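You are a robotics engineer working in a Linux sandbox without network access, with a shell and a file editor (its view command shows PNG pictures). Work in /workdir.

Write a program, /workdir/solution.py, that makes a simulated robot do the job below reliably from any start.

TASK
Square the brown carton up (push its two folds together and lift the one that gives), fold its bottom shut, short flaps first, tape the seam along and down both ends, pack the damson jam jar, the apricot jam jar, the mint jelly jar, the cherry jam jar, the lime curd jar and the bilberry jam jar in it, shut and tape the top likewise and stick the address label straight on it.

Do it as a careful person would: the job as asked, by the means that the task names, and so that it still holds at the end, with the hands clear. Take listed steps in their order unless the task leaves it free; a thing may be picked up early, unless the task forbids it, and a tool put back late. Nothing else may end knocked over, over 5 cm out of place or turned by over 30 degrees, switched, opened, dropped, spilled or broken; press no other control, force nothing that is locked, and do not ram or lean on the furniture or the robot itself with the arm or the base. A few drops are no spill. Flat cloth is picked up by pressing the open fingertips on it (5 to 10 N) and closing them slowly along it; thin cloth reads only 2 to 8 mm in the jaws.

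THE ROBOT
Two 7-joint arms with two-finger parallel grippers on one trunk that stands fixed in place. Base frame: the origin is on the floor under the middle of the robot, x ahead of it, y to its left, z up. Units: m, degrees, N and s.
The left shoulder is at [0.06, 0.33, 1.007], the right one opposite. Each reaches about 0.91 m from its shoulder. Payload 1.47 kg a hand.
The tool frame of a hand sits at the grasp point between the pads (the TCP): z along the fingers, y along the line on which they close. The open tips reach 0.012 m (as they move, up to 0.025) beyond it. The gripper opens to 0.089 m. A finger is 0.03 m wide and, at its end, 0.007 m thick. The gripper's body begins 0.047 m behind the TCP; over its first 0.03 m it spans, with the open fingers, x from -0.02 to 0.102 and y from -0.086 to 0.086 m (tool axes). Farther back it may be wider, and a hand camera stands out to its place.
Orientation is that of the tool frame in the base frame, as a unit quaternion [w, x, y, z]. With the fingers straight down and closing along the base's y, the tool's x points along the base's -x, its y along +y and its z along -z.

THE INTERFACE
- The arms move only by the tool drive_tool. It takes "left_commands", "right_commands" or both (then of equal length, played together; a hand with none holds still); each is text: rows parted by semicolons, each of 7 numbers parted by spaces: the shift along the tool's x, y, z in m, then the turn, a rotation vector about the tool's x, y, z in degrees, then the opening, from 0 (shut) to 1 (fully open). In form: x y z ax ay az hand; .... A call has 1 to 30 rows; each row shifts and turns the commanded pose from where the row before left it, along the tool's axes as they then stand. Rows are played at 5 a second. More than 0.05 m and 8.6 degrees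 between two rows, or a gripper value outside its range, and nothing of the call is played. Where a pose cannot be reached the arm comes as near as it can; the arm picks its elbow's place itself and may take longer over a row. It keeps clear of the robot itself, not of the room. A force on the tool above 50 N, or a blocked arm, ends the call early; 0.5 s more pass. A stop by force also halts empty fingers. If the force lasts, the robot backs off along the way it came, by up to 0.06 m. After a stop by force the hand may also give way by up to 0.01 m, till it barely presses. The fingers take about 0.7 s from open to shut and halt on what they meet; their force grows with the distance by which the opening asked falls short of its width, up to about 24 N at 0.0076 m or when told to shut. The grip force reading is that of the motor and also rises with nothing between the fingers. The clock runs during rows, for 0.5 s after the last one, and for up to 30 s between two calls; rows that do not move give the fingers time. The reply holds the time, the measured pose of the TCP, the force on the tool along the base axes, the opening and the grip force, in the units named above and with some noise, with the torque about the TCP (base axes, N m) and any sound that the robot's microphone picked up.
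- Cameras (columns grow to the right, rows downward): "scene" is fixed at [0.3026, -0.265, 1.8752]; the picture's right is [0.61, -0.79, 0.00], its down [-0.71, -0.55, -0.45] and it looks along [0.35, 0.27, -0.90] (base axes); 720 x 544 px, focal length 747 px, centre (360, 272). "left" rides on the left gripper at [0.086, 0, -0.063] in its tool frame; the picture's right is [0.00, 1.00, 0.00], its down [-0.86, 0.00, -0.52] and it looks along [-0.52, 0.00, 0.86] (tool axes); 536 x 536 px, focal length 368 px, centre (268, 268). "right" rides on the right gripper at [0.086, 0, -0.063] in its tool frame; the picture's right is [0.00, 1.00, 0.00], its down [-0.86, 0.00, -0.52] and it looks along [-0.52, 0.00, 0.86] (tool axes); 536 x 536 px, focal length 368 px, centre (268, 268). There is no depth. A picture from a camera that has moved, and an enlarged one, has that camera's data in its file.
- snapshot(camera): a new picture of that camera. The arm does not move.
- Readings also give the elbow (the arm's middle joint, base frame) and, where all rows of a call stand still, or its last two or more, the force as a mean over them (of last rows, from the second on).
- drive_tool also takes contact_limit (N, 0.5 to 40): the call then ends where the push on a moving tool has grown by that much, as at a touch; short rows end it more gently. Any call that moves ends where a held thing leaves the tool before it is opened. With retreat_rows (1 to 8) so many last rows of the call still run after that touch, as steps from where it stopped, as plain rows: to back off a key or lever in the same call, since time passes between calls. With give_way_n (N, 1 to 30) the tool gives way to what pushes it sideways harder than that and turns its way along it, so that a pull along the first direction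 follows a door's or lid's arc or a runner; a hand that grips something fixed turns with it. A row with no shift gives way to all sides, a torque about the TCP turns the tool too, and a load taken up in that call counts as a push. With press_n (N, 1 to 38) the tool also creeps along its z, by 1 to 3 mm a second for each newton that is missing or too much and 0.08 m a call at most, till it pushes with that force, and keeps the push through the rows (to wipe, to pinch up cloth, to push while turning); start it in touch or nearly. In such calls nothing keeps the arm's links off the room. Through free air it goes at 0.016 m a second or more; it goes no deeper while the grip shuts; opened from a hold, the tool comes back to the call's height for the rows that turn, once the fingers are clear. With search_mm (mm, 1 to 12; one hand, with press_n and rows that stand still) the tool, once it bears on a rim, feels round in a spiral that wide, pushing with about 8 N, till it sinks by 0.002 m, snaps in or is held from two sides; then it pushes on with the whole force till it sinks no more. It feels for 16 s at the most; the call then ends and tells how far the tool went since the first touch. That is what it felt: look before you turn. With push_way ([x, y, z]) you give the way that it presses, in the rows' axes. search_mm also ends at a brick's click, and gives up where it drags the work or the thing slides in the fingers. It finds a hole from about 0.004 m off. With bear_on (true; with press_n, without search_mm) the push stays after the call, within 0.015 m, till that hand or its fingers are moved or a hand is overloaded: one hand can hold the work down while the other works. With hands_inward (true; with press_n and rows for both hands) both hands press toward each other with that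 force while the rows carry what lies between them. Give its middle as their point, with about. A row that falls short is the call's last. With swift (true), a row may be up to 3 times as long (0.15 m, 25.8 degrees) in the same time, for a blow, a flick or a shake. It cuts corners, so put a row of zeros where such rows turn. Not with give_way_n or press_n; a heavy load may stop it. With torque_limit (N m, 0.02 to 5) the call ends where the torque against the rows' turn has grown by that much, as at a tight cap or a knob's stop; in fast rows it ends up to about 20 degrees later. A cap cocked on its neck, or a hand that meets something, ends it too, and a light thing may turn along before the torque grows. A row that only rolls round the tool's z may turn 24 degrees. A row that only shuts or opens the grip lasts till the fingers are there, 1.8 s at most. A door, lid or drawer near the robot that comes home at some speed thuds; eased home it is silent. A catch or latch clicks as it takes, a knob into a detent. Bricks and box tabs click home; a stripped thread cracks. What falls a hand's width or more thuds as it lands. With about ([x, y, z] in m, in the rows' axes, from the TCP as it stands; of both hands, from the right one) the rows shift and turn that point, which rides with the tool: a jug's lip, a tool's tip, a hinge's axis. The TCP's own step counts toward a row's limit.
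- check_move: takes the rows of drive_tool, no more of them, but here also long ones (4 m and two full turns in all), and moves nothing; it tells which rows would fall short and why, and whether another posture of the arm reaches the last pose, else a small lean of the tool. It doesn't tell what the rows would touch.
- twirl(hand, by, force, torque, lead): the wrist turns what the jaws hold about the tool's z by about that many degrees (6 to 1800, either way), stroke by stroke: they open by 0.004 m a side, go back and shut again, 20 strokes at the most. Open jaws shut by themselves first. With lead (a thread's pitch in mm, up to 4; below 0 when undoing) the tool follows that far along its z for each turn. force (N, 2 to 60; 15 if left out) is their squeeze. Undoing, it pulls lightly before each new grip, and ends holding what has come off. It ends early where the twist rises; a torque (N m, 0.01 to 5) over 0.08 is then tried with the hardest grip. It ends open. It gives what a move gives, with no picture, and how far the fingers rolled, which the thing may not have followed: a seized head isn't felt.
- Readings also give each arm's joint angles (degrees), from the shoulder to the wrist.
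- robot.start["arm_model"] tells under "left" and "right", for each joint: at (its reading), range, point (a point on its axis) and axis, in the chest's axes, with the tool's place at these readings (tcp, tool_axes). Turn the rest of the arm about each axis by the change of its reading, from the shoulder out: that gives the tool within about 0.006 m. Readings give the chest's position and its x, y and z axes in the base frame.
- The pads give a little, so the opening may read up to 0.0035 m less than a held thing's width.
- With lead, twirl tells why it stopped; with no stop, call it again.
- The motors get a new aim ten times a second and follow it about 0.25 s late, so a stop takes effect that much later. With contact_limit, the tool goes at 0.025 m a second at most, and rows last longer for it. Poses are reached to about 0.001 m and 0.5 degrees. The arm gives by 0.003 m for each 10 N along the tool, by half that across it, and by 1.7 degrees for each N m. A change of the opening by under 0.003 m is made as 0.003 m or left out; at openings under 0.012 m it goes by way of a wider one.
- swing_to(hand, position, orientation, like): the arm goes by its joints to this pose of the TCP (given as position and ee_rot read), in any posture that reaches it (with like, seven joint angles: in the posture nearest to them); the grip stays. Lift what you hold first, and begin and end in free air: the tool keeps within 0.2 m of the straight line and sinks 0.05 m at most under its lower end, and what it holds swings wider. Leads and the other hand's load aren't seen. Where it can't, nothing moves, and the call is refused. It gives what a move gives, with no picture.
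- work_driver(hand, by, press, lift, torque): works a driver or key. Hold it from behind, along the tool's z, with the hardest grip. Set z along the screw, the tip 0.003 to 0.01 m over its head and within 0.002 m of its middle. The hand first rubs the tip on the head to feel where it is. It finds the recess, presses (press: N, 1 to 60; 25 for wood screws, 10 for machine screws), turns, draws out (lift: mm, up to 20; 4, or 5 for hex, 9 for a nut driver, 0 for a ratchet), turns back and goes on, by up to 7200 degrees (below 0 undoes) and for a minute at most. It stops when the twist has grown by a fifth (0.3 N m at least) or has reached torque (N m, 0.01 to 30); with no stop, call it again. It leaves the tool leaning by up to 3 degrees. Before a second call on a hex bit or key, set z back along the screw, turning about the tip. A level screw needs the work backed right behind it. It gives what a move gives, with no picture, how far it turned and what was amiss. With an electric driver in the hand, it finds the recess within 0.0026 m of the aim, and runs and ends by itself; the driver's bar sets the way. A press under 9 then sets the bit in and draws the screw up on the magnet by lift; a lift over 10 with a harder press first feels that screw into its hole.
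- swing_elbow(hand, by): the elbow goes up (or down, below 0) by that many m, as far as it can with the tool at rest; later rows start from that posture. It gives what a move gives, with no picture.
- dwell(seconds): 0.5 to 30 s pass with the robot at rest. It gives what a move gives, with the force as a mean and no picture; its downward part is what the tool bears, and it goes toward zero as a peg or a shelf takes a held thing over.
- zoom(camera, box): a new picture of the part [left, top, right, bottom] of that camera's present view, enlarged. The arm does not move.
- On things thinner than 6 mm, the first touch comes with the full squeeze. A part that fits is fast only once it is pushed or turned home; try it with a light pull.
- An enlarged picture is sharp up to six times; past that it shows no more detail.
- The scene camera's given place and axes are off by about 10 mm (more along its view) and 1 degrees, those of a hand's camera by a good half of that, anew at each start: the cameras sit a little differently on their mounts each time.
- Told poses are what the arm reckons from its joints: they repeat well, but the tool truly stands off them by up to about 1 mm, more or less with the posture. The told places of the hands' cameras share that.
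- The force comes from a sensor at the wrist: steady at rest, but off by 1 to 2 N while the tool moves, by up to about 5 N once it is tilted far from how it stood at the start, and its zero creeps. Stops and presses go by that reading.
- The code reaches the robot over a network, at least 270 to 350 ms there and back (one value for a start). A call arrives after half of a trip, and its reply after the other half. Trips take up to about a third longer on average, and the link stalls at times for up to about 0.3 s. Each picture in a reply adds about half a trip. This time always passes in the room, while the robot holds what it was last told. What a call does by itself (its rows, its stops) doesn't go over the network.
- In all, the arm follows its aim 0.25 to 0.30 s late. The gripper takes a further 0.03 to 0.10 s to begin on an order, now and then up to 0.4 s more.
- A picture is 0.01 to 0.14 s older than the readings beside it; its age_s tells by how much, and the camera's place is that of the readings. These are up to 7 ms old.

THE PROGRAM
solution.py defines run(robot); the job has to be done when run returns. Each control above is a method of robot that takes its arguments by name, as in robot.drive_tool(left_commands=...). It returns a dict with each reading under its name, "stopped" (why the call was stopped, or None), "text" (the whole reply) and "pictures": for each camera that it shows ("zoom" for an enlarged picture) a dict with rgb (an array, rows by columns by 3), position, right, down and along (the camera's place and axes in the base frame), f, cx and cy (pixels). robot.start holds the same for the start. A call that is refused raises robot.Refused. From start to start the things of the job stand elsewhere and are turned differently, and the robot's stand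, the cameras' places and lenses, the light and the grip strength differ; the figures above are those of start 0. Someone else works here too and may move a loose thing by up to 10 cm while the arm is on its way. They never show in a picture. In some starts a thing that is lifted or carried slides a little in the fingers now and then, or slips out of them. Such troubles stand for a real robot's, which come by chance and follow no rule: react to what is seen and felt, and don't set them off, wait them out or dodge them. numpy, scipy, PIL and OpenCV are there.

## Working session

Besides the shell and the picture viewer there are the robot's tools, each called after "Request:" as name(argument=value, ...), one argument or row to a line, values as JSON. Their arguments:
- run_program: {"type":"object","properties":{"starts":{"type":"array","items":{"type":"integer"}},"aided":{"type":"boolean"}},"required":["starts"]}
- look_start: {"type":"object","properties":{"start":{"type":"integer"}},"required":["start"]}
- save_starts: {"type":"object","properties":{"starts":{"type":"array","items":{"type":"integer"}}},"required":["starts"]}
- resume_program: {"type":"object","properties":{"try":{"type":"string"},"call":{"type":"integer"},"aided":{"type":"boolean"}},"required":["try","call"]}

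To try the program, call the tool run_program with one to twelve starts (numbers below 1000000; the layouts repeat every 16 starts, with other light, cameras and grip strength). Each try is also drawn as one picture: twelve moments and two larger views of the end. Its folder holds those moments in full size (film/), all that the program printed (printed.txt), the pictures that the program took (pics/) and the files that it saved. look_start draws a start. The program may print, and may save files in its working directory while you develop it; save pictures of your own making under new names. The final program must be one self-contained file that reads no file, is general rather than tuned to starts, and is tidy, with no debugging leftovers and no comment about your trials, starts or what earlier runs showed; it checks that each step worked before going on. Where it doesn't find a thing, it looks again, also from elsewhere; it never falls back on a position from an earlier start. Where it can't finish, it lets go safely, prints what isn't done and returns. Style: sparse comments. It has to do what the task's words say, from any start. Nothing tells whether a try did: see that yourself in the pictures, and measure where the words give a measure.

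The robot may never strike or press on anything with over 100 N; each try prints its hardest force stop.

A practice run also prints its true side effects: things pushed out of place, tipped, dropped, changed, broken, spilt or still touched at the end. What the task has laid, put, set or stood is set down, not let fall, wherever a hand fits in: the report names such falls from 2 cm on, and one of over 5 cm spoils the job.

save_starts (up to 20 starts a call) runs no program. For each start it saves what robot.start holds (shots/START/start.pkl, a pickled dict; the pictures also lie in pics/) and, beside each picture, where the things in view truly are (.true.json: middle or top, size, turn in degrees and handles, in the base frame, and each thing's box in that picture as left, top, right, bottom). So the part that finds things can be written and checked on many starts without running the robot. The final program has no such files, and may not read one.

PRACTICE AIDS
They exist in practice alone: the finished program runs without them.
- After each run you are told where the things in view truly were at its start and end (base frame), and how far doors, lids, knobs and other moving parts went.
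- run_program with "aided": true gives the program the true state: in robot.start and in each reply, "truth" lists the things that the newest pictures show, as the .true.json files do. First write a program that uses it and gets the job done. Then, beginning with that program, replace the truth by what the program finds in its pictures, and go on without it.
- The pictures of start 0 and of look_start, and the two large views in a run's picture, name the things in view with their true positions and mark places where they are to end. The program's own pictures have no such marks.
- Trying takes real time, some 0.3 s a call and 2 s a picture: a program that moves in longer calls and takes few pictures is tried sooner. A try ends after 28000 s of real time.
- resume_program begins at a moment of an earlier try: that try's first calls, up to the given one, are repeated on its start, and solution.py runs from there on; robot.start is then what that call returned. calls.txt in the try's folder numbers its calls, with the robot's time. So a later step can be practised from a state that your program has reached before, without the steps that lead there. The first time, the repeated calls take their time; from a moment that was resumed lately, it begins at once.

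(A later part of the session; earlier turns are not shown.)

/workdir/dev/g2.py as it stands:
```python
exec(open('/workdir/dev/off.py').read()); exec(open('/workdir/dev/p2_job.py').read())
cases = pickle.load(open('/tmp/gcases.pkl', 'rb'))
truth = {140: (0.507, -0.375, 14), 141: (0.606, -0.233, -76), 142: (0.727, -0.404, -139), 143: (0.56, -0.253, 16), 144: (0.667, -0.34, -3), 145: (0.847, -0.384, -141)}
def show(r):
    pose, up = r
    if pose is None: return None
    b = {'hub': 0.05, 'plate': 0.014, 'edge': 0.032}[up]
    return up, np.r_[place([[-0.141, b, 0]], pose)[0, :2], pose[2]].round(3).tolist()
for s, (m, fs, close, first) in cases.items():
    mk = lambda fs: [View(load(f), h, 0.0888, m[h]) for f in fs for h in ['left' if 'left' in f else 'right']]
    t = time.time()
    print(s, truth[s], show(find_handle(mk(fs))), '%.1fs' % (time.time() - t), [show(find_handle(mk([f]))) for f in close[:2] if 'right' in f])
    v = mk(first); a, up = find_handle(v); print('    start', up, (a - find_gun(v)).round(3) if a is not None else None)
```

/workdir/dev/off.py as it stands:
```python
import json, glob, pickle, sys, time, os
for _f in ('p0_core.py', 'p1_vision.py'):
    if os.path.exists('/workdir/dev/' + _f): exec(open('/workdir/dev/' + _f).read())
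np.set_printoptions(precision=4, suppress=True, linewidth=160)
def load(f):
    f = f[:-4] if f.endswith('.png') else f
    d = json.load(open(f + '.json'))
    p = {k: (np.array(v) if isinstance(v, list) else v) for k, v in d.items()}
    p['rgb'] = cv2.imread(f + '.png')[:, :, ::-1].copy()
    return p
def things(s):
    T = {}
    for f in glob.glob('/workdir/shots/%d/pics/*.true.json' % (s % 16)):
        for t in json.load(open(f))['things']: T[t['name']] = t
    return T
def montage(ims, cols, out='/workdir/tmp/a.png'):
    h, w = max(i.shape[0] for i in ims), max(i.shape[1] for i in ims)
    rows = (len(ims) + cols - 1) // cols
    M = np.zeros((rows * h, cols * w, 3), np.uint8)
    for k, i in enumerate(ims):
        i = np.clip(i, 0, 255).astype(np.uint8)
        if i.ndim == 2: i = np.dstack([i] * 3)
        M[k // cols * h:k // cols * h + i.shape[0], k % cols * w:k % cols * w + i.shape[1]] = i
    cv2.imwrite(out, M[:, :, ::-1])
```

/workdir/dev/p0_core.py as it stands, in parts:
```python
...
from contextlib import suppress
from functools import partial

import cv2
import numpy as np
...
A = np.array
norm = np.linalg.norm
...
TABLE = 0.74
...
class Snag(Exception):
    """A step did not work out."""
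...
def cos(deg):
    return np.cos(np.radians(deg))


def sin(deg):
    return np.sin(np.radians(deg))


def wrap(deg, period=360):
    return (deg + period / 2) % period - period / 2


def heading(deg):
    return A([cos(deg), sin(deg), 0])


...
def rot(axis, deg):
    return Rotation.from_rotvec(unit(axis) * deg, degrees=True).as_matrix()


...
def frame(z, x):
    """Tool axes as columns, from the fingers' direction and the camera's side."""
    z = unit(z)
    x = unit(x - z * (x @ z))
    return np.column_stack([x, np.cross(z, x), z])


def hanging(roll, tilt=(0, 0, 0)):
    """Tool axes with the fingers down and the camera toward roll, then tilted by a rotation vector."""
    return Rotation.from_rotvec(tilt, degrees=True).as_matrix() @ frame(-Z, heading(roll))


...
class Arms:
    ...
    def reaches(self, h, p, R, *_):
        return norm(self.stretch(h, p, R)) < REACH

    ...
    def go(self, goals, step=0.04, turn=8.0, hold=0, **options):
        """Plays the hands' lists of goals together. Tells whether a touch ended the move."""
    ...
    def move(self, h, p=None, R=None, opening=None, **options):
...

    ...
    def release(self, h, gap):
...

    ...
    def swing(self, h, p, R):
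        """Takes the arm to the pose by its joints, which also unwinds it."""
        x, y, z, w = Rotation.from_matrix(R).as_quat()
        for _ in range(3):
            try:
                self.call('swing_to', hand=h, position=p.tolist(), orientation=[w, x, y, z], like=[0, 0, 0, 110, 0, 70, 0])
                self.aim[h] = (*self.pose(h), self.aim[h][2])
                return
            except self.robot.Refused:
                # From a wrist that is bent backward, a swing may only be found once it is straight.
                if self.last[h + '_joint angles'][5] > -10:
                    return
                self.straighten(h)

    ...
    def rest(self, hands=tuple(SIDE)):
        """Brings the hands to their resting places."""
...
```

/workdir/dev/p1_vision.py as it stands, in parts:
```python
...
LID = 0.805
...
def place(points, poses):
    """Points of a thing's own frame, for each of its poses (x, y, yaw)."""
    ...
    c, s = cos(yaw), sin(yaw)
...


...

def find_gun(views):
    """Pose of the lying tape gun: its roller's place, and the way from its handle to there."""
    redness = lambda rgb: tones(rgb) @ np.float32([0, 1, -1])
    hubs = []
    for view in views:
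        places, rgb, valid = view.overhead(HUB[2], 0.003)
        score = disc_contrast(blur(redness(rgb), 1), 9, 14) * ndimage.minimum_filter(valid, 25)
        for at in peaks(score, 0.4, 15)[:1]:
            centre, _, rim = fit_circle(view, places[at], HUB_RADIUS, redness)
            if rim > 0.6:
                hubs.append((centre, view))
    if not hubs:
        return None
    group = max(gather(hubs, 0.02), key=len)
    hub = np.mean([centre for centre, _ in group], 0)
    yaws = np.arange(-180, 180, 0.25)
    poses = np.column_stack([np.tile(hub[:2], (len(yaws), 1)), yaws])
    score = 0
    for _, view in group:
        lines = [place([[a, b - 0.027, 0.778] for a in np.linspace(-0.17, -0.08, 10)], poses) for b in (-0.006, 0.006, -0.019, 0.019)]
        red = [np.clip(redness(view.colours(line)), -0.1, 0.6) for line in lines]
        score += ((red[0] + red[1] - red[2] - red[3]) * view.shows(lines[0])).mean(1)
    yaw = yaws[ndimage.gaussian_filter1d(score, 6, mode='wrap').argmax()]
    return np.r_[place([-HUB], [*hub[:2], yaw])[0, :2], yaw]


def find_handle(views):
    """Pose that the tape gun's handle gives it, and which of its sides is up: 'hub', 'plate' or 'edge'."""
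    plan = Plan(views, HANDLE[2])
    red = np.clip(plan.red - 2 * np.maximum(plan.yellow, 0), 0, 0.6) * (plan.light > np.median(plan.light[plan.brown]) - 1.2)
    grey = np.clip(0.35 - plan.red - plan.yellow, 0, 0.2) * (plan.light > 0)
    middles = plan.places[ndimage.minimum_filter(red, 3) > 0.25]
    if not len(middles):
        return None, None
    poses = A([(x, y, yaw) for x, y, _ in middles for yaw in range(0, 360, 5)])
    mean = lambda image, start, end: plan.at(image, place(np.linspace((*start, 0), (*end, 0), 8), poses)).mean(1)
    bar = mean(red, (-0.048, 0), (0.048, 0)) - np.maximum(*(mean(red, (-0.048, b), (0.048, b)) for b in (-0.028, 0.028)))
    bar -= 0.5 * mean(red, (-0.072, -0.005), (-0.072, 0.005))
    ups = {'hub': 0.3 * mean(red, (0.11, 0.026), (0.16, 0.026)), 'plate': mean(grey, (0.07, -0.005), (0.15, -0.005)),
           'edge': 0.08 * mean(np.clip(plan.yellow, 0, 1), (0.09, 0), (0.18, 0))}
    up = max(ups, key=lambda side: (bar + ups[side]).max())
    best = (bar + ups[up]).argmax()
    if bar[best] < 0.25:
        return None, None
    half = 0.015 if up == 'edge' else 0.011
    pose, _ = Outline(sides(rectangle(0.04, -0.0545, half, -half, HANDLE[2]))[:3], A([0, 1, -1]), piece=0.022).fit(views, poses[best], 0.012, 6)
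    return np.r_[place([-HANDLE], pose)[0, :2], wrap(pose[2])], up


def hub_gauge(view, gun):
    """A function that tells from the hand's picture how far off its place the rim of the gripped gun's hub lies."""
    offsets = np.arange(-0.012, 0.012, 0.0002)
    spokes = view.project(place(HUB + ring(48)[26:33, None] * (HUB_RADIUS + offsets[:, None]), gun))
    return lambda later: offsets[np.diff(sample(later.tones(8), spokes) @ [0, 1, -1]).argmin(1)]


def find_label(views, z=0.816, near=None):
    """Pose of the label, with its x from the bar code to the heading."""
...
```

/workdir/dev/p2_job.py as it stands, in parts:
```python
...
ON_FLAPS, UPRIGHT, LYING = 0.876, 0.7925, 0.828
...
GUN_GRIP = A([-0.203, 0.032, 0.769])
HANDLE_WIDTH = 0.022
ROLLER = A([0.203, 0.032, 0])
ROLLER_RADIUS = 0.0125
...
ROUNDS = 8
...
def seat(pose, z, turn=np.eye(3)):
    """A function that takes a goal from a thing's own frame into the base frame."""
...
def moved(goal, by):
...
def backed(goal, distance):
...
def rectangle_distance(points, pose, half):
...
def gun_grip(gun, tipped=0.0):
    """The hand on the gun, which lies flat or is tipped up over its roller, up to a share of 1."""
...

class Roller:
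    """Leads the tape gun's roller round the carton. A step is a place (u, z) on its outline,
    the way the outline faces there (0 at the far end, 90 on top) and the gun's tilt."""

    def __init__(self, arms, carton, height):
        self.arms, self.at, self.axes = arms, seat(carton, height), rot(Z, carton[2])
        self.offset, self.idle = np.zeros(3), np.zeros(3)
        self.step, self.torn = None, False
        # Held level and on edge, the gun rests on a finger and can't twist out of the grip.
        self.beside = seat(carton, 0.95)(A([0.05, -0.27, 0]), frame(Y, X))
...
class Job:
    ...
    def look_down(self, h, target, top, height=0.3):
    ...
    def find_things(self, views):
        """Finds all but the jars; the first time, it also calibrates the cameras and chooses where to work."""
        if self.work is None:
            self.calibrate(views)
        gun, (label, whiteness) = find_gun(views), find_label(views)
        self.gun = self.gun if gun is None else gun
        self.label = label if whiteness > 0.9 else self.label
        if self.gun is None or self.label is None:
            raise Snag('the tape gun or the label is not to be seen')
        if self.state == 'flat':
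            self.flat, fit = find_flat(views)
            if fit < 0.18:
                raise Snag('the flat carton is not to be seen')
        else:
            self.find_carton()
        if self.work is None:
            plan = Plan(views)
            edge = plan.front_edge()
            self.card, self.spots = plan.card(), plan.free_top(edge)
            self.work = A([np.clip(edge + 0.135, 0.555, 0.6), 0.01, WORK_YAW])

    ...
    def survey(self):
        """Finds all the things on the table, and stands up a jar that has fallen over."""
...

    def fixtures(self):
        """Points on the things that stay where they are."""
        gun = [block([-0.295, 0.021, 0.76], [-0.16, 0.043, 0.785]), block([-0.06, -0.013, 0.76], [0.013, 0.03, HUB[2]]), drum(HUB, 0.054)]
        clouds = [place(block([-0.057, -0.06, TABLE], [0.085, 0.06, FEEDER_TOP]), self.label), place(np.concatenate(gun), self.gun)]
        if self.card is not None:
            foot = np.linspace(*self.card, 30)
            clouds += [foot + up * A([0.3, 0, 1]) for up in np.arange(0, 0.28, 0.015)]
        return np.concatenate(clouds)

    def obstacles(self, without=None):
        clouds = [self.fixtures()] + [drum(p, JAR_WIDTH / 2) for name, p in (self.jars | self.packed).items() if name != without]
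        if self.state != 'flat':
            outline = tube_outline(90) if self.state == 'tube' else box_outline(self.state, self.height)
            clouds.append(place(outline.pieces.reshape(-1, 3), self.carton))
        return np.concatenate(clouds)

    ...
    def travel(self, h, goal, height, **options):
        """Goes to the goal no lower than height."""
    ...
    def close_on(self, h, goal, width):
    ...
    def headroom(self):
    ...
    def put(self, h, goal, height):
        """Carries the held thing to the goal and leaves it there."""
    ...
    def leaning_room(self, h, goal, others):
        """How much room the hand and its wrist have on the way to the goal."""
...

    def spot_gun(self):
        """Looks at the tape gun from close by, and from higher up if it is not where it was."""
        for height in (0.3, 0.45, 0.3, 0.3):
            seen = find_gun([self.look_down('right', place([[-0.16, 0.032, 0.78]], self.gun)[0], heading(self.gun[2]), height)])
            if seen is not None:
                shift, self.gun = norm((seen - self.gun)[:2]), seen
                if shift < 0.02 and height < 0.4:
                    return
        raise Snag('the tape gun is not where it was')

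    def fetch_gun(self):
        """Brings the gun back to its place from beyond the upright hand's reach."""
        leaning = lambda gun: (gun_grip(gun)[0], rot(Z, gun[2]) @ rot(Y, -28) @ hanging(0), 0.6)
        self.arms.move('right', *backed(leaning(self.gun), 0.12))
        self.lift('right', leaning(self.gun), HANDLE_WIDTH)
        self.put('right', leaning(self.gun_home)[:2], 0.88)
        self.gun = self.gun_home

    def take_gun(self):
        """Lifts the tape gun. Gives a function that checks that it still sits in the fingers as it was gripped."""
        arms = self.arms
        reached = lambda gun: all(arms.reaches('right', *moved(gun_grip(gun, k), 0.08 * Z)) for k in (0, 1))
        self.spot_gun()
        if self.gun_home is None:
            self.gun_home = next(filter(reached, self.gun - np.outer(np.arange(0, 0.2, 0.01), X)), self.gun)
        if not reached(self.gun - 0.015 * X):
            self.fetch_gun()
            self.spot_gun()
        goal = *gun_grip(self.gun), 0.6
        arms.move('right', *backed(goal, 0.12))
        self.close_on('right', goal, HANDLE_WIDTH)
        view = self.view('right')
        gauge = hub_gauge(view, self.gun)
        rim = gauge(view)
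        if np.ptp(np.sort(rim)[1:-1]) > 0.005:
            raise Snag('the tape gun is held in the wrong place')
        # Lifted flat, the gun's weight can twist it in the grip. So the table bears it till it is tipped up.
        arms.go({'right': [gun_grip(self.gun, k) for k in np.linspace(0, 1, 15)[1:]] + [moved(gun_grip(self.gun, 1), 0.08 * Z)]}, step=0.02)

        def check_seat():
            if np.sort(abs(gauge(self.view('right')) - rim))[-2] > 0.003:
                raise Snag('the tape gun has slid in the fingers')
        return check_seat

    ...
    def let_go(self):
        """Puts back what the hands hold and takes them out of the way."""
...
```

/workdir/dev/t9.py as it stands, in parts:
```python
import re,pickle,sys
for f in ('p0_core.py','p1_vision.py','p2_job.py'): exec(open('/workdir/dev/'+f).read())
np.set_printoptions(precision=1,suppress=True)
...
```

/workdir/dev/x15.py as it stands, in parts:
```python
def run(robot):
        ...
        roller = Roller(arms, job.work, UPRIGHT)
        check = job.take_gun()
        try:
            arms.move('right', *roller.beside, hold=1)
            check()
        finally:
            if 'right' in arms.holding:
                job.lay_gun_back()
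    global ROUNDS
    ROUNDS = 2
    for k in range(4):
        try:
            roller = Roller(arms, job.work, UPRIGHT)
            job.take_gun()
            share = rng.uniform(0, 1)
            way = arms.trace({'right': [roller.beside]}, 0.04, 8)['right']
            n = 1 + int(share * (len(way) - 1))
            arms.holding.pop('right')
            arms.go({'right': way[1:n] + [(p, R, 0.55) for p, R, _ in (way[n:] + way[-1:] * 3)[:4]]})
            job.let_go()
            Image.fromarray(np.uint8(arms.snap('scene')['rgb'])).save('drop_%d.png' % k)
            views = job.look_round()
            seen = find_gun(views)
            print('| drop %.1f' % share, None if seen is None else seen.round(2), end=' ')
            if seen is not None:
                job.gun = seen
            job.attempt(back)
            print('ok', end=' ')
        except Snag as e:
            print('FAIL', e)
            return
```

```bash
cd /workdir/dev; python3 - <<'EOF'
s = open('p1_vision.py').read()
for old, new in [
 ("""    ups = {'hub': 0.3 * mean(red, (0.11, 0.026), (0.16, 0.026)), 'plate': mean(grey, (0.07, -0.005), (0.15, -0.005)),
""", """    ups = {'hub': 0.3 * mean(red, (0.11, 0.026), (0.16, 0.026)),
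           'plate': np.minimum(mean(grey, (0.07, -0.005), (0.15, -0.005)), mean(red, (0.13, -0.047), (0.14, -0.06))),
"""),
 ('''def find_gun(views):
    """Pose of the lying tape gun: its roller's place, and the way from its handle to there."""
''', '''def find_hub(views):
    """Pose of the tape gun that lies hub up: its roller's place, and the way from its handle to there."""
'''),
 ('''def hub_gauge(view, gun):
''', '''def find_gun(views):
    gun = find_hub(views)
    return find_handle(views) if gun is None else (gun, 'hub')


def hub_gauge(view, gun):
'''),
]:
    assert s.count(old) == 1, old
    s = s.replace(old, new)
open('p1_vision.py', 'w').write(s)

s = open('p2_job.py').read()
i, j = s.index("    def spot_gun(self):"), s.index("        goal = *gun_grip(self.gun), 0.6\n")
s = s[:i] + '''    def spot_gun(self):
        """Looks at the tape gun from close by, and from higher up if it is not where it was. Tells which side is up."""
        for height in (0.3, 0.45, 0.3, 0.3):
            view = self.look_down('right', place([[-0.16, 0.032, 0.78]], self.gun)[0], heading(wrap(self.gun[2], 180)), height)
            seen, up = find_gun([view])
            if up:
                shift, self.gun = norm((seen - self.gun)[:2]), seen
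                if shift < 0.02 and height < 0.4:
                    return up
        raise Snag('the tape gun is not where it was')

    def gun_room(self, gun, way, others):
        at = seat(gun, TABLE)
        return min(self.leaning_room('right', at(*goal), others) for goal in way)

    def tilt_gun(self, ways, width, others):
        """Takes the gun along that one of the ways, given in its own frame, which leaves the most room."""
        way = max(ways, key=lambda way: self.gun_room(self.gun, way, others))
        if self.gun_room(self.gun, way, others) < 0.001:
            raise Snag('there is no way to grip the tape gun')
        first, *rest = (seat(self.gun, TABLE)(*goal) for goal in way)
        self.travel('right', backed(first, 0.1), self.headroom())
        self.close_on('right', first, width)
        self.arms.go({'right': [goal[:2] for goal in rest]}, step=0.02, turn=6, hold=1)
        self.arms.release('right', 0.05)
        self.arms.move('right', *backed(self.arms.aim['right'], 0.1))

    def shift_gun(self, aim, suits, others):
        """Carries the lying gun to a free place near aim, if it can to one that suits."""
        holds = [hold for hold in gun_holds() if self.gun_room(self.gun, [hold], others) > 0.001]
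        spots = self.spots[self.spots[:, 1] < -0.2][::11]
        guns = [np.r_[place([-GUN_MIDDLE], [x, y, yaw])[0, :2], yaw] for x, y, _ in spots for yaw in range(-180, 180, 30)]
        guns = [gun for gun in guns if rectangle_distance(others, np.r_[place([GUN_MIDDLE], gun)[0, :2], gun[2]], (0.16, 0.08)).min() > 0]
        guns.sort(key=lambda gun: norm(place([GUN_MIDDLE], gun) - place([GUN_MIDDLE], aim)) + 0.002 * abs(wrap(gun[2] - aim[2])))
        for gun in chain(filter(suits, [self.gun_home] + guns), guns):
            for hold in holds:
                if self.gun_room(gun, [hold], others) > 0.003:
                    goal = seat(self.gun, TABLE)(*hold)
                    self.travel('right', backed(goal, 0.1), self.headroom())
                    self.lift('right', goal, HANDLE_WIDTH)
                    self.put('right', seat(gun, TABLE)(*hold)[:2], 0.88)
                    self.gun = gun
                    return
        raise Snag('there is no way to move the tape gun')

    def gun_is_handy(self, gun):
        return abs(wrap(gun[2] - self.gun_home[2])) < 30 and self.reaches_gun(gun - 0.015 * X)

    def reaches_gun(self, gun):
        return all(self.arms.reaches('right', *moved(gun_grip(gun, k), 0.08 * Z)) for k in (0, 1))

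    def right_gun(self, up):
        """Brings a gun that has fallen or been moved one step nearer to lying as it should."""
        others = self.obstacles('tape gun')
        low, high = self.spots.min(0) - 0.02, self.spots.max(0) + 0.02
        on_table = lambda gun: all(np.all((low < end) & (end < high)) for end in place([[0, 0, LID], [-0.29, 0, LID]], gun))
        turnable = lambda gun: on_table(gun) and self.gun_room(gun, end_over_end()[::3], others) > 0.01
        if up == 'edge':
            self.tilt_gun([off_edge(side, roll) for side in (-1, 1) for roll in (0, 180)], HANDLE_DEPTH, others)
        elif up == 'hub':
            self.shift_gun(self.gun_home, self.gun_is_handy, others)
        elif turnable(self.gun):
            self.tilt_gun([end_over_end()], HANDLE_WIDTH, others)
            self.gun = np.r_[place([[-0.272, 0.064, 0]], self.gun)[0, :2], wrap(self.gun[2] + 180)]
        else:
            self.shift_gun(A([0.55, -0.56, -90]) if self.gun[2] < 0 else A([0.6, -0.28, 90]), turnable, others)

    def take_gun(self):
        """Lifts the tape gun. Gives a function that checks that it still sits in the fingers as it was gripped."""
        arms = self.arms
        for _ in range(ROUNDS):
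            up = self.spot_gun()
            if self.gun_home is None:
                self.gun_home = next(filter(self.reaches_gun, self.gun - np.outer(np.arange(0, 0.2, 0.01), X)), self.gun)
            if up == 'hub' and self.gun_is_handy(self.gun):
                break
            self.right_gun(up)
            arms.rest()
        else:
            raise Snag('the tape gun does not lie as it should')
''' + s[j:]
for old, new in [
 ("HANDLE_WIDTH = 0.022\n", "GUN_MIDDLE = A([-0.135, 0.032, 0])\nHANDLE_WIDTH, HANDLE_DEPTH = 0.022, 0.031\n"),
 ("        gun, (label, whiteness) = find_gun(views), find_label(views)\n", "        (gun, _), (label, whiteness) = find_gun(views), find_label(views)\n"),
 ("    def fixtures(self):\n", "    def fixtures(self, without=None):\n"),
 ("self.label), place(np.concatenate(gun), self.gun)]\n", "self.label)]\n        if without != 'tape gun':\n            clouds.append(place(np.concatenate(gun), self.gun))\n"),
 ("        clouds = [self.fixtures()] + [drum", "        clouds = [self.fixtures(without)] + [drum"),
 ("class Roller:\n", '''def gun_holds():
    """Grips on the handle of the lying gun, in its own frame."""
    kinds = (0, 0, 0), (0, 0, 180), (0, 28, 0), (0.01, -25, 180), (0, 45, 0), (0.035, -42, 180)
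    return [(GUN_GRIP - [back, 0, TABLE - 4e-5 * abs(lean)], rot(Y, -lean) @ hanging(roll), 0.5) for back, lean, roll in kinds]


def off_edge(side, roll):
    """The hand's way that leans the gun from its edge toward a side."""
    grip = GUN_GRIP - TABLE * Z
    return [(grip + [0, side * 0.03 * sin(angle), 0.04 * sin(angle)], rot(X, -side * angle) @ hanging(roll), 0.6) for angle in range(0, 56, 11)]


def end_over_end():
    """The hand's way that raises the gun's tail over its nose and lowers it on the other side, where the handle pivots in the fingers."""
    tail, length, half = -0.272, 0.2845, 0.029
    way = []
    for angle in range(0, 181, 12):
        lean = np.interp(angle, [0, 120, 180], [20, -100, 0])
        lift = np.interp(angle, [0, 36, 60, 108, 120, 168, 180], [0, 0, 0.008, 0.008, 0.003, 0.003, -0.002])
        along = tail - length * cos(max(90, angle)) - half * min(0, cos(angle)) ** 2 * 0
        way.append((A([along, GUN_GRIP[1], length * sin(angle) + half * abs(cos(angle)) + lift]), rot(Y, -lean) @ hanging(180), 0.5))
    return way


class Roller:
'''),
]:
    assert s.count(old) == 1, old
    s = s.replace(old, new)
s = s.replace(" - half * min(0, cos(angle)) ** 2 * 0\n", " + half * (1 - sin(max(90, angle)))\n")
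s = s.replace("[[-0.272, 0.064, 0]]", "[[-0.23, 0.064, 0]]")
open('p2_job.py', 'w').write(s)
s = open('p0_core.py').read()
s = s.replace("from functools import partial\n", "from functools import partial\nfrom itertools import chain\n")
open('p0_core.py', 'w').write(s)
EOF
sed -i 's/(a - find_gun(v))/(a - find_hub(v))/' g2.py; cat >> g2.py <<'EOF'
    print('    left only', find_handle([x for x in v if x.hand == 'left'][::3]), find_handle([x for x in v if x.hand == 'left'][2:3]))
print([(g[0].round(3).tolist()) for g in end_over_end()])
EOF
python3 g2.py
```

```text
140 (0.507, -0.375, 14) ('plate', [0.523, -0.385, 2.759]) 0.5s [('plate', [0.522, -0.371, 15.776]), ('plate', [0.515, -0.374, 15.0])]
    start hub [ 0.002 -0.001  0.266]
    left only (array([  0.5286,   0.1861, -86.828 ]), 'edge') (array([  0.5066,   0.6758, 107.3313]), 'edge')
141 (0.606, -0.233, -76) ('plate', [0.604, -0.234, -77.239]) 0.5s [('edge', [0.594, -0.353, -79.209]), ('plate', [0.604, -0.227, -76.919])]
    start hub [ 0.002 -0.001  0.351]
    left only (array([  0.5736,   0.6441, 114.4728]), 'edge') (array([  0.6015,   0.619 , 112.0927]), 'edge')
142 (0.727, -0.404, -139) ('plate', [0.723, -0.403, -137.65]) 0.4s [('plate', [0.722, -0.407, -138.936]), ('plate', [0.723, -0.406, -139.335])]
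    start hub [ 0.001 -0.001  0.333]
    left only (array([ 0.7238,  0.5845, 87.8255]), 'edge') (array([ 0.7217,  0.5821, 89.1434]), 'edge')
143 (0.56, -0.253, 16) ('hub', [0.561, -0.255, 16.164]) 0.4s [('hub', [0.557, -0.253, 16.653])]
    start hub [-0.001 -0.001  0.149]
    left only (array([ 0.875 ,  0.4778, 53.781 ]), 'edge') (array([ 0.8605,  0.4352, 53.6136]), 'hub')
144 (0.667, -0.34, -3) ('edge', [0.669, -0.343, -1.713]) 0.4s [('edge', [0.681, -0.342, -0.882]), ('edge', [0.677, -0.342, -1.647])]
    start hub [ 0.001 -0.001  0.482]
    left only (array([  0.63  ,   0.1925, -89.0604]), 'edge') (array([ 0.664 ,  0.677 , 96.7791]), 'edge')
145 (0.847, -0.384, -141) ('plate', [0.833, -0.393, -137.461]) 0.4s [None, ('edge', [0.73, -0.443, -140.946])]
    start hub [0.001 0.001 1.   ]
    left only (array([ 0.5989,  0.5419, 76.0952]), 'edge') (array([ 0.6322,  0.5218, 71.4088]), 'edge')
[[-0.272, 0.032, 0.029], [-0.272, 0.032, 0.088], [-0.272, 0.032, 0.142], [-0.272, 0.032, 0.191], [-0.272, 0.032, 0.235], [-0.272, 0.032, 0.269], [-0.272, 0.032, 0.288], [-0.272, 0.032, 0.294], [-0.242, 0.032, 0.294], [-0.183, 0.032, 0.288], [-0.126, 0.032, 0.264], [-0.074, 0.032, 0.234], [-0.03, 0.032, 0.194], [0.005, 0.032, 0.145], [0.029, 0.032, 0.091], [0.041, 0.032, 0.027]]
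```

```bash
cd /workdir/dev; python3 - <<'EOF'
s = open('p1_vision.py').read()
for old, new in [
 ("    mean = lambda image, start, end: plan.at(image, place(np.linspace((*start, 0), (*end, 0), 8), poses)).mean(1)\n",
  "    line = lambda image, start, end: plan.at(image, place(np.linspace((*start, 0), (*end, 0), 8), poses))\n    mean = lambda *where: line(*where).mean(1)\n"),
 ("    bar = mean(red, (-0.048, 0), (0.048, 0)) - np.maximum(", "    bar = np.sort(line(red, (-0.048, 0), (0.048, 0)))[:, :3].mean(1) - np.maximum("),
 ("    middles = plan.places[ndimage.minimum_filter(red, 3) > 0.25]\n", "    middles = plan.places[(ndimage.minimum_filter(red, 3) > 0.25) & (plan.ys < 0.15)]\n"),
]:
    assert s.count(old) == 1, old
    s = s.replace(old, new)
open('p1_vision.py', 'w').write(s)
s = open('x15.py').read()
s = s.replace("    rng = ", """    job.attempt(job.make_room)
    job.state, job.carton, job.height = 'folded', job.work, ON_FLAPS
    job.find_carton = lambda: None
    rng = """)
s = s.replace("seen = find_gun(views)", "seen, up = find_gun(views)").replace("None if seen is None else seen.round(2), end", "up, None if seen is None else seen.round(2), end")
s = s.replace("ROUNDS = 2", "ROUNDS = 5").replace("range(4)", "range(3)")
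s = s.replace("    global ROUNDS\n", """    right = job.right_gun
    def logged(up):
        print('[%s %s]' % (up, job.gun.round(2)), end='')
        right(up)
    job.right_gun = logged
    def attempt(step):
        for job.retries in range(3):
            try:
                if job.retries:
                    job.let_go(); job.survey()
                return step()
            except Snag as e:
                print('{%.0f %s}' % (arms.last['clock'], e), end='')
        raise Snag('')
    job.attempt = attempt
    global ROUNDS
""")
open('x15.py', 'w').write(s)
EOF
python3 g2.py | cut -c1-200 | head -18; ./mk.sh p0_core.py p1_vision.py p2_job.py x12.py x15.py
```

```text
140 (0.507, -0.375, 14) ('plate', [0.523, -0.385, 2.759]) 0.5s [None, ('plate', [0.515, -0.374, 15.0])]
    start hub [ 0.002 -0.001  0.266]
    left only (None, None) (None, None)
141 (0.606, -0.233, -76) ('plate', [0.604, -0.234, -77.239]) 0.5s [None, ('plate', [0.604, -0.227, -76.919])]
    start hub [ 0.002 -0.001  0.351]
    left only (None, None) (None, None)
142 (0.727, -0.404, -139) ('plate', [0.723, -0.403, -137.65]) 0.4s [('plate', [0.722, -0.407, -138.936]), ('plate', [0.723, -0.406, -139.335])]
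    start hub [ 0.001 -0.001  0.333]
    left only (None, None) (None, None)
143 (0.56, -0.253, 16) ('hub', [0.56, -0.256, 15.776]) 0.5s [('hub', [0.557, -0.253, 16.653])]
    start hub [-0.001 -0.001  0.149]
    left only (None, None) (None, None)
144 (0.667, -0.34, -3) ('edge', [0.669, -0.343, -1.713]) 0.4s [('edge', [0.681, -0.342, -0.882]), ('edge', [0.677, -0.342, -1.647])]
    start hub [ 0.001 -0.001  0.482]
    left only (None, None) (None, None)
145 (0.847, -0.384, -141) None 0.4s [None, None]
    start hub [0.001 0.001 1.   ]
    left only (None, None) (None, None)
```

Request:
run_program(
  starts=[140,141,142,144],
)

```text
start 140: the program ran to its end; ended at 332 s after 164 calls; force stops 0; side effects: none; picture: runs/077_start140/film.png
truly, at the start (base frame, m): damson jam jar middle [0.608, 0.275, 0.772], turned -130.0 degrees; brown carton inside top [0.621, 0.073, 0.828], turned -89.0 degrees; apricot jam jar middle [0.443, 0.223, 0.772], turned 60.0 degrees; mint jelly jar middle [0.73, 0.318, 0.772], turned -174.0 degrees; cherry jam jar middle [0.529, -0.245, 0.772], turned 107.0 degrees; lime curd jar middle [0.609, -0.259, 0.772], turned -66.0 degrees; bilberry jam jar middle [0.759, -0.239, 0.772], turned 138.0 degrees; address label middle [0.56, 0.422, 0.816], turned -74.0 degrees; brown carton back bottom flap middle [0.573, -0.098, 0.752], turned to 0.0 degrees (shut 90.0, open 0.0); brown carton left bottom flap middle [0.575, 0.107, 0.749], turned to 0.0 degrees (shut 90.0, open 0.0); brown carton front bottom flap middle [0.571, 0.072, 0.742], turned to 0.0 degrees (shut 90.0, open 0.0); brown carton back wall middle [0.667, -0.097, 0.752], turned to 178.0 degrees (shut 90.0, open 0.0); brown carton left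 wall middle [0.665, 0.108, 0.749], turned to 2.0 degrees (shut 90.0, open 0.0); label feeder middle [0.585, 0.429, 0.777], turned -74.0 degrees; brown carton back top flap middle [0.761, -0.095, 0.752], turned to 0.0 degrees (shut 90.0, open 0.0)
truly, at the end (base frame, m): damson jam jar middle [0.577, 0.281, 0.772], turned -145.0 degrees; brown carton inside top [0.621, 0.074, 0.83], turned -90.0 degrees; apricot jam jar middle [0.471, 0.28, 0.772], turned 69.0 degrees; mint jelly jar middle [0.73, 0.318, 0.772], turned -174.0 degrees; cherry jam jar middle [0.55, -0.238, 0.772], turned 146.0 degrees; lime curd jar middle [0.459, -0.316, 0.772], turned -75.0 degrees; bilberry jam jar middle [0.659, -0.508, 0.772], turned 115.0 degrees; address label middle [0.56, 0.422, 0.816], turned -74.0 degrees; red tape gun middle [0.614, -0.332, 0.769], turned -91.0 degrees; brown carton right wall middle [0.666, -0.13, 0.744], turned to 2.0 degrees (shut 90.0, open 0.0); brown carton back bottom flap middle [0.572, -0.095, 0.751], turned to 0.1 degrees (shut 90.0, open 0.0); brown carton back wall middle [0.666, -0.095, 0.751], turned to 178.0 degrees (shut 90.0, open 0.0); brown carton right top flap middle [0.756, -0.13, 0.744], turned to -0.0 degrees (shut 90.0, open 0.0); label feeder middle [0.585, 0.429, 0.777], turned -74.0 degrees; brown carton back top flap middle [0.76, -0.095, 0.751], turned to 0.0 degrees (shut 90.0, open 0.0)
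truly, parts that move: brown carton back bottom flap turns from 90 (shut) to 0 (open) degrees: 0 at the start, 0 to 0.1 on the way, 0.1 at the end; brown carton left bottom flap turns from 90 (shut) to 0 (open) degrees: 0 at the start, 0 to 0.1 on the way, 0.1 at the end; brown carton front bottom flap turns from 90 (shut) to 0 (open) degrees: 0 at the start, 0 to 0 on the way, 0 at the end; brown carton back wall turns from 90 (shut) to 0 (open) degrees: 178 at the start, 178 to 178 on the way, 178 at the end; brown carton left wall turns from 90 (shut) to 0 (open) degrees: 2 at the start, 2 to 2 on the way, 2 at the end; brown carton back top flap turns from 90 (shut) to 0 (open) degrees: 0 at the start, 0 to 0 on the way, 0 at the end; brown carton left top flap turns from 90 (shut) to 0 (open) degrees: 0 at the start, 0 to 0.1 on the way, 0.1 at the end; brown carton front top flap turns from 90 (shut) to 0 (open) degrees: 0 at the start, 0 to 0 on the way, -0 at the end
home [ 0.77 -0.43  0.  ]; | drop 0.8 hub [  0.56  -0.47 -90.75] [hub [  0.56  -0.47 -91.25]]{248 there is no way to move the tape gun}[hub [  0.56  -0.47 -91.  ]]{292 there is no way to move the tape gun}[hub [  0.56  -0.47 -91.25]]{332 there is no way to move the tape gun}FAIL

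start 141: the program crashed; ended at 573 s after 242 calls; force stops 0; side effects: gift jar was dropped, not set down; lime curd jar was let fall 6 cm into its place; picture: runs/077_start141/film.png
truly, at the start (base frame, m): brown carton middle [0.57, 0.071, 0.742], turned -103.0 degrees; damson jam jar middle [0.462, 0.268, 0.772], turned -76.0 degrees; brown carton inside top [0.527, 0.081, 0.828], turned -103.0 degrees; apricot jam jar middle [0.466, 0.367, 0.772], turned 3.0 degrees; mint jelly jar middle [0.599, 0.276, 0.772], turned 33.0 degrees; cherry jam jar middle [0.434, -0.227, 0.772], turned -77.0 degrees; lime curd jar middle [0.552, -0.25, 0.772], turned -89.0 degrees; bilberry jam jar middle [0.695, -0.234, 0.772], turned -123.0 degrees; address label middle [0.654, 0.401, 0.816], turned -65.0 degrees; brown carton back wall middle [0.532, -0.094, 0.752], turned to 178.0 degrees (shut 90.0, open 0.0); brown carton back bottom flap middle [0.44, -0.073, 0.752], turned to 0.0 degrees (shut 90.0, open 0.0); brown carton back top flap middle [0.623, -0.116, 0.752], turned to 0.0 degrees (shut 90.0, open 0.0); brown carton front bottom flap middle [0.479, 0.093, 0.742], turned to 0.0 degrees (shut 90.0, open 0.0); brown carton left bottom flap middle [0.491, 0.126, 0.749], turned to 0.0 degrees (shut 90.0, open 0.0); brown carton left wall middle [0.578, 0.105, 0.749], turned to 2.0 degrees (shut 90.0, open 0.0); brown carton front top flap middle [0.662, 0.05, 0.742], turned to 0.0 degrees (shut 90.0, open 0.0)
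truly, at the end (base frame, m): damson jam jar middle [0.515, 0.281, 0.772], turned -46.0 degrees; brown carton inside top [0.525, 0.082, 0.833], turned -102.0 degrees; apricot jam jar middle [0.466, 0.367, 0.772], turned 3.0 degrees; mint jelly jar middle [0.694, 0.268, 0.772], turned -11.0 degrees; cherry jam jar middle [0.432, -0.228, 0.772], turned -76.0 degrees; lime curd jar middle [0.484, -0.228, 0.768], turned -166.0 degrees; bilberry jam jar middle [0.695, -0.234, 0.772], turned -123.0 degrees; address label middle [0.654, 0.401, 0.816], turned -65.0 degrees; red tape gun middle [0.578, -0.385, 0.769], turned 0.0 degrees; brown carton left bottom flap middle [0.488, 0.128, 0.754], turned to 0.0 degrees (shut 90.0, open 0.0); label feeder middle [0.678, 0.412, 0.777], turned -65.0 degrees; brown carton right bottom flap middle [0.438, -0.106, 0.742], turned to 0.0 degrees (shut 90.0, open 0.0); brown carton right wall middle [0.526, -0.125, 0.742], turned to 2.0 degrees (shut 90.0, open 0.0); brown carton front bottom flap middle [0.477, 0.095, 0.746], turned to 0.0 degrees (shut 90.0, open 0.0)
truly, parts that move: brown carton back wall turns from 90 (shut) to 0 (open) degrees: 178 at the start, 178 to 178 on the way, 178 at the end; brown carton back bottom flap turns from 90 (shut) to 0 (open) degrees: 0 at the start, 0 to 0 on the way, 0 at the end; brown carton back top flap turns from 90 (shut) to 0 (open) degrees: 0 at the start, 0 to 0 on the way, 0 at the end; brown carton front bottom flap turns from 90 (shut) to 0 (open) degrees: 0 at the start, 0 to 0 on the way, 0 at the end; brown carton left bottom flap turns from 90 (shut) to 0 (open) degrees: 0 at the start, 0 to 0 on the way, 0 at the end; brown carton left wall turns from 90 (shut) to 0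 (open) degrees: 2 at the start, 2 to 2 on the way, 2 at the end; brown carton front top flap turns from 90 (shut) to 0 (open) degrees: 0 at the start, 0 to 0 on the way, 0 at the end; brown carton left top flap turns from 90 (shut) to 0 (open) degrees: 0 at the start, 0 to 0 on the way, 0 at the end
At 109 s: a thing slipped out of the right hand.
At 186 s: not all jars are to be seen.
At 248 s: not all jars are to be seen.
At 308 s: not all jars are to be seen.
At 374 s: not all jars are to be seen.
At 437 s: not all jars are to be seen.
At 502 s: not all jars are to be seen.
At 573 s: not all jars are to be seen.
Traceback (most recent call last):
  File "solution.py", line 1800, in run
    job.attempt(job.make_room)
    ~~~~~~~~~~~^^^^^^^^^^^^^^^
  File "solution.py", line 1766, in attempt
    raise Snag('it did not work out in %d attempts' % ROUNDS)
<run_path>.Snag: it did not work out in 8 attempts

start 142: the program ran to its end; ended at 361 s after 176 calls; force stops 0; side effects: none; picture: runs/077_start142/film.png
truly, at the start (base frame, m): brown carton middle [0.655, 0.035, 0.742], turned -90.0 degrees; damson jam jar middle [0.528, 0.241, 0.772], turned 87.0 degrees; brown carton inside top [0.61, 0.035, 0.828], turned -90.0 degrees; apricot jam jar middle [0.599, 0.222, 0.772], turned -2.0 degrees; mint jelly jar middle [0.785, 0.188, 0.772], turned 79.0 degrees; cherry jam jar middle [0.505, -0.293, 0.772], turned -119.0 degrees; lime curd jar middle [0.726, -0.298, 0.772], turned 7.0 degrees; bilberry jam jar middle [0.837, -0.241, 0.772], turned -175.0 degrees; address label middle [0.68, 0.335, 0.816], turned -90.0 degrees; brown carton back bottom flap middle [0.561, -0.135, 0.752], turned to 0.0 degrees (shut 90.0, open 0.0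); brown carton left bottom flap middle [0.565, 0.07, 0.749], turned to 0.0 degrees (shut 90.0, open 0.0); brown carton front bottom flap middle [0.561, 0.035, 0.742], turned to 0.0 degrees (shut 90.0, open 0.0); brown carton back wall middle [0.655, -0.135, 0.752], turned to 178.0 degrees (shut 90.0, open 0.0); brown carton left wall middle [0.655, 0.07, 0.749], turned to 2.0 degrees (shut 90.0, open 0.0); label feeder middle [0.706, 0.335, 0.777], turned -90.0 degrees; brown carton back top flap middle [0.749, -0.135, 0.752], turned to 0.0 degrees (shut 90.0, open 0.0)
truly, at the end (base frame, m): damson jam jar middle [0.521, 0.291, 0.772], turned 93.0 degrees; brown carton inside top [0.61, 0.035, 0.828], turned -90.0 degrees; apricot jam jar middle [0.545, 0.386, 0.772], turned 1.0 degrees; mint jelly jar middle [0.707, 0.47, 0.772], turned 22.0 degrees; cherry jam jar middle [0.505, -0.293, 0.772], turned -119.0 degrees; lime curd jar middle [0.672, -0.547, 0.772], turned -15.0 degrees; address label middle [0.68, 0.335, 0.816], turned -90.0 degrees; red tape gun middle [0.821, -0.319, 0.789], turned -170.0 degrees; brown carton right top flap middle [0.745, -0.17, 0.745], turned to -0.0 degrees (shut 90.0, open 0.0); brown carton back top flap middle [0.749, -0.135, 0.752], turned to 0.0 degrees (shut 90.0, open 0.0); brown carton right wall middle [0.655, -0.17, 0.745], turned to 2.0 degrees (shut 90.0, open 0.0); brown carton back wall middle [0.655, -0.135, 0.752], turned to 178.0 degrees (shut 90.0, open 0.0); brown carton back bottom flap middle [0.561, -0.135, 0.752], turned to 0.0 degrees (shut 90.0, open 0.0); leaflet middle [1.004, -0.05, 0.873], turned -90.0 degrees; brown carton front top flap middle [0.749, 0.035, 0.742], turned to 0.0 degrees (shut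 90.0, open 0.0); label feeder middle [0.706, 0.335, 0.777], turned -90.0 degrees
truly, parts that move: brown carton back bottom flap turns from 90 (shut) to 0 (open) degrees: 0 at the start, 0 to 0 on the way, 0 at the end; brown carton left bottom flap turns from 90 (shut) to 0 (open) degrees: 0 at the start, 0 to 0 on the way, 0 at the end; brown carton front bottom flap turns from 90 (shut) to 0 (open) degrees: 0 at the start, 0 to 0 on the way, 0 at the end; brown carton back wall turns from 90 (shut) to 0 (open) degrees: 178 at the start, 178 to 178 on the way, 178 at the end; brown carton left wall turns from 90 (shut) to 0 (open) degrees: 2 at the start, 2 to 2 on the way, 2 at the end; brown carton back top flap turns from 90 (shut) to 0 (open) degrees: 0 at the start, 0 to 0 on the way, 0 at the end; brown carton right bottom flap turns from 90 (shut) to 0 (open) degrees: -0 at the start, -0 to -0 on the way, -0 at the end; brown carton right wall turns from 90 (shut) to 0 (open) degrees: 2 at the start, 2 to 2 on the way, 2 at the end
home [ 0.82 -0.48  0.  ]; | drop 0.2 edge [   0.68   -0.35 -159.61] [edge [   0.67   -0.31 -169.37]]{271 there is no way to grip the tape gun}[edge [   0.67   -0.3  -172.49]]{315 there is no way to grip the tape gun}[edge [   0.67   -0.32 -167.79]]{360 there is no way to grip the tape gun}FAIL

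start 144: the program ran to its end; ended at 854 s after 377 calls; force stops 0; side effects: none; picture: runs/077_start144/film.png
truly, at the start (base frame, m): brown carton middle [0.658, 0.088, 0.742], turned -103.0 degrees; damson jam jar middle [0.541, 0.4, 0.772], turned -57.0 degrees; brown carton inside top [0.614, 0.098, 0.828], turned -103.0 degrees; apricot jam jar middle [0.628, 0.28, 0.772], turned 77.0 degrees; mint jelly jar middle [0.796, 0.273, 0.772], turned -26.0 degrees; cherry jam jar middle [0.567, -0.23, 0.772], turned -108.0 degrees; lime curd jar middle [0.673, -0.253, 0.772], turned -77.0 degrees; bilberry jam jar middle [0.878, -0.228, 0.772], turned 134.0 degrees; address label middle [0.658, 0.421, 0.816], turned -83.0 degrees; brown carton left bottom flap middle [0.578, 0.142, 0.749], turned to 0.0 degrees (shut 90.0, open 0.0); brown carton front bottom flap middle [0.566, 0.108, 0.742], turned to 0.0 degrees (shut 90.0, open 0.0); brown carton left wall middle [0.666, 0.122, 0.749], turned to 2.0 degrees (shut 90.0, open 0.0); brown carton back bottom flap middle [0.529, -0.057, 0.752], turned to 0.0 degrees (shut 90.0, open 0.0); label feeder middle [0.684, 0.424, 0.777], turned -83.0 degrees; brown carton back wall middle [0.621, -0.078, 0.752], turned to 178.0 degrees (shut 90.0, open 0.0); brown carton left top flap middle [0.753, 0.102, 0.749], turned to 0.0 degrees (shut 90.0, open 0.0)
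truly, at the end (base frame, m): damson jam jar middle [0.541, 0.4, 0.772], turned -57.0 degrees; brown carton inside top [0.626, 0.114, 0.829], turned -103.0 degrees; apricot jam jar middle [0.718, 0.308, 0.772], turned 19.0 degrees; mint jelly jar middle [0.58, 0.283, 0.772], turned -16.0 degrees; cherry jam jar middle [0.555, -0.493, 0.772], turned -137.0 degrees; lime curd jar middle [0.672, -0.494, 0.772], turned -99.0 degrees; address label middle [0.658, 0.421, 0.816], turned -83.0 degrees; red tape gun middle [0.516, -0.294, 0.769], turned -90.0 degrees; brown carton left bottom flap middle [0.591, 0.159, 0.75], turned to 0.3 degrees (shut 90.0, open 0.0); label feeder middle [0.684, 0.424, 0.777], turned -83.0 degrees
truly, parts that move: brown carton left bottom flap turns from 90 (shut) to 0 (open) degrees: 0 at the start, 0 to 0.4 on the way, 0.3 at the end; brown carton front bottom flap turns from 90 (shut) to 0 (open) degrees: 0 at the start, 0 to 0 on the way, -0 at the end; brown carton left wall turns from 90 (shut) to 0 (open) degrees: 2 at the start, 2 to 2 on the way, 2 at the end; brown carton back bottom flap turns from 90 (shut) to 0 (open) degrees: 0 at the start, 0 to 0.4 on the way, 0.4 at the end; brown carton back wall turns from 90 (shut) to 0 (open) degrees: 178 at the start, 178 to 178 on the way, 178 at the end; brown carton left top flap turns from 90 (shut) to 0 (open) degrees: 0 at the start, 0 to 0 on the way, 0 at the end; brown carton back top flap turns from 90 (shut) to 0 (open) degrees: 0 at the start, 0 to 0.4 on the way, 0.3 at the end; brown carton front top flap turns from 90 (shut) to 0 (open) degrees: 0 at the start, 0 to 0.3 on the way, 0.3 at the end
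At 65 s: the left hand missed its grip.
home [ 0.82 -0.43  0.  ]; | drop 0.4 plate [   0.56   -0.38 -103.67] [plate [   0.56   -0.38 -103.56]][plate [  0.5   -0.44 -89.6 ]][plate [  0.5   -0.44 -89.91]][plate [  0.5   -0.44 -89.33]][plate [  0.5   -0.44 -89.78]]{486 the tape gun does not lie as it should}[plate [  0.51  -0.44 -89.07]][plate [  0.51  -0.44 -89.07]][plate [  0.5   -0.44 -89.6 ]][plate [  0.5   -0.44 -89.33]][plate [  0.51  -0.44 -89.07]]{671 the tape gun does not lie as it should}[plate [  0.5   -0.44 -89.6 ]][plate [  0.5   -0.44 -89.73]][plate [  0.5   -0.44 -89.33]][plate [  0.5   -0.44 -89.73]][plate [  0.5   -0.44 -89.6 ]]{854 the tape gun does not lie as it should}FAIL
```

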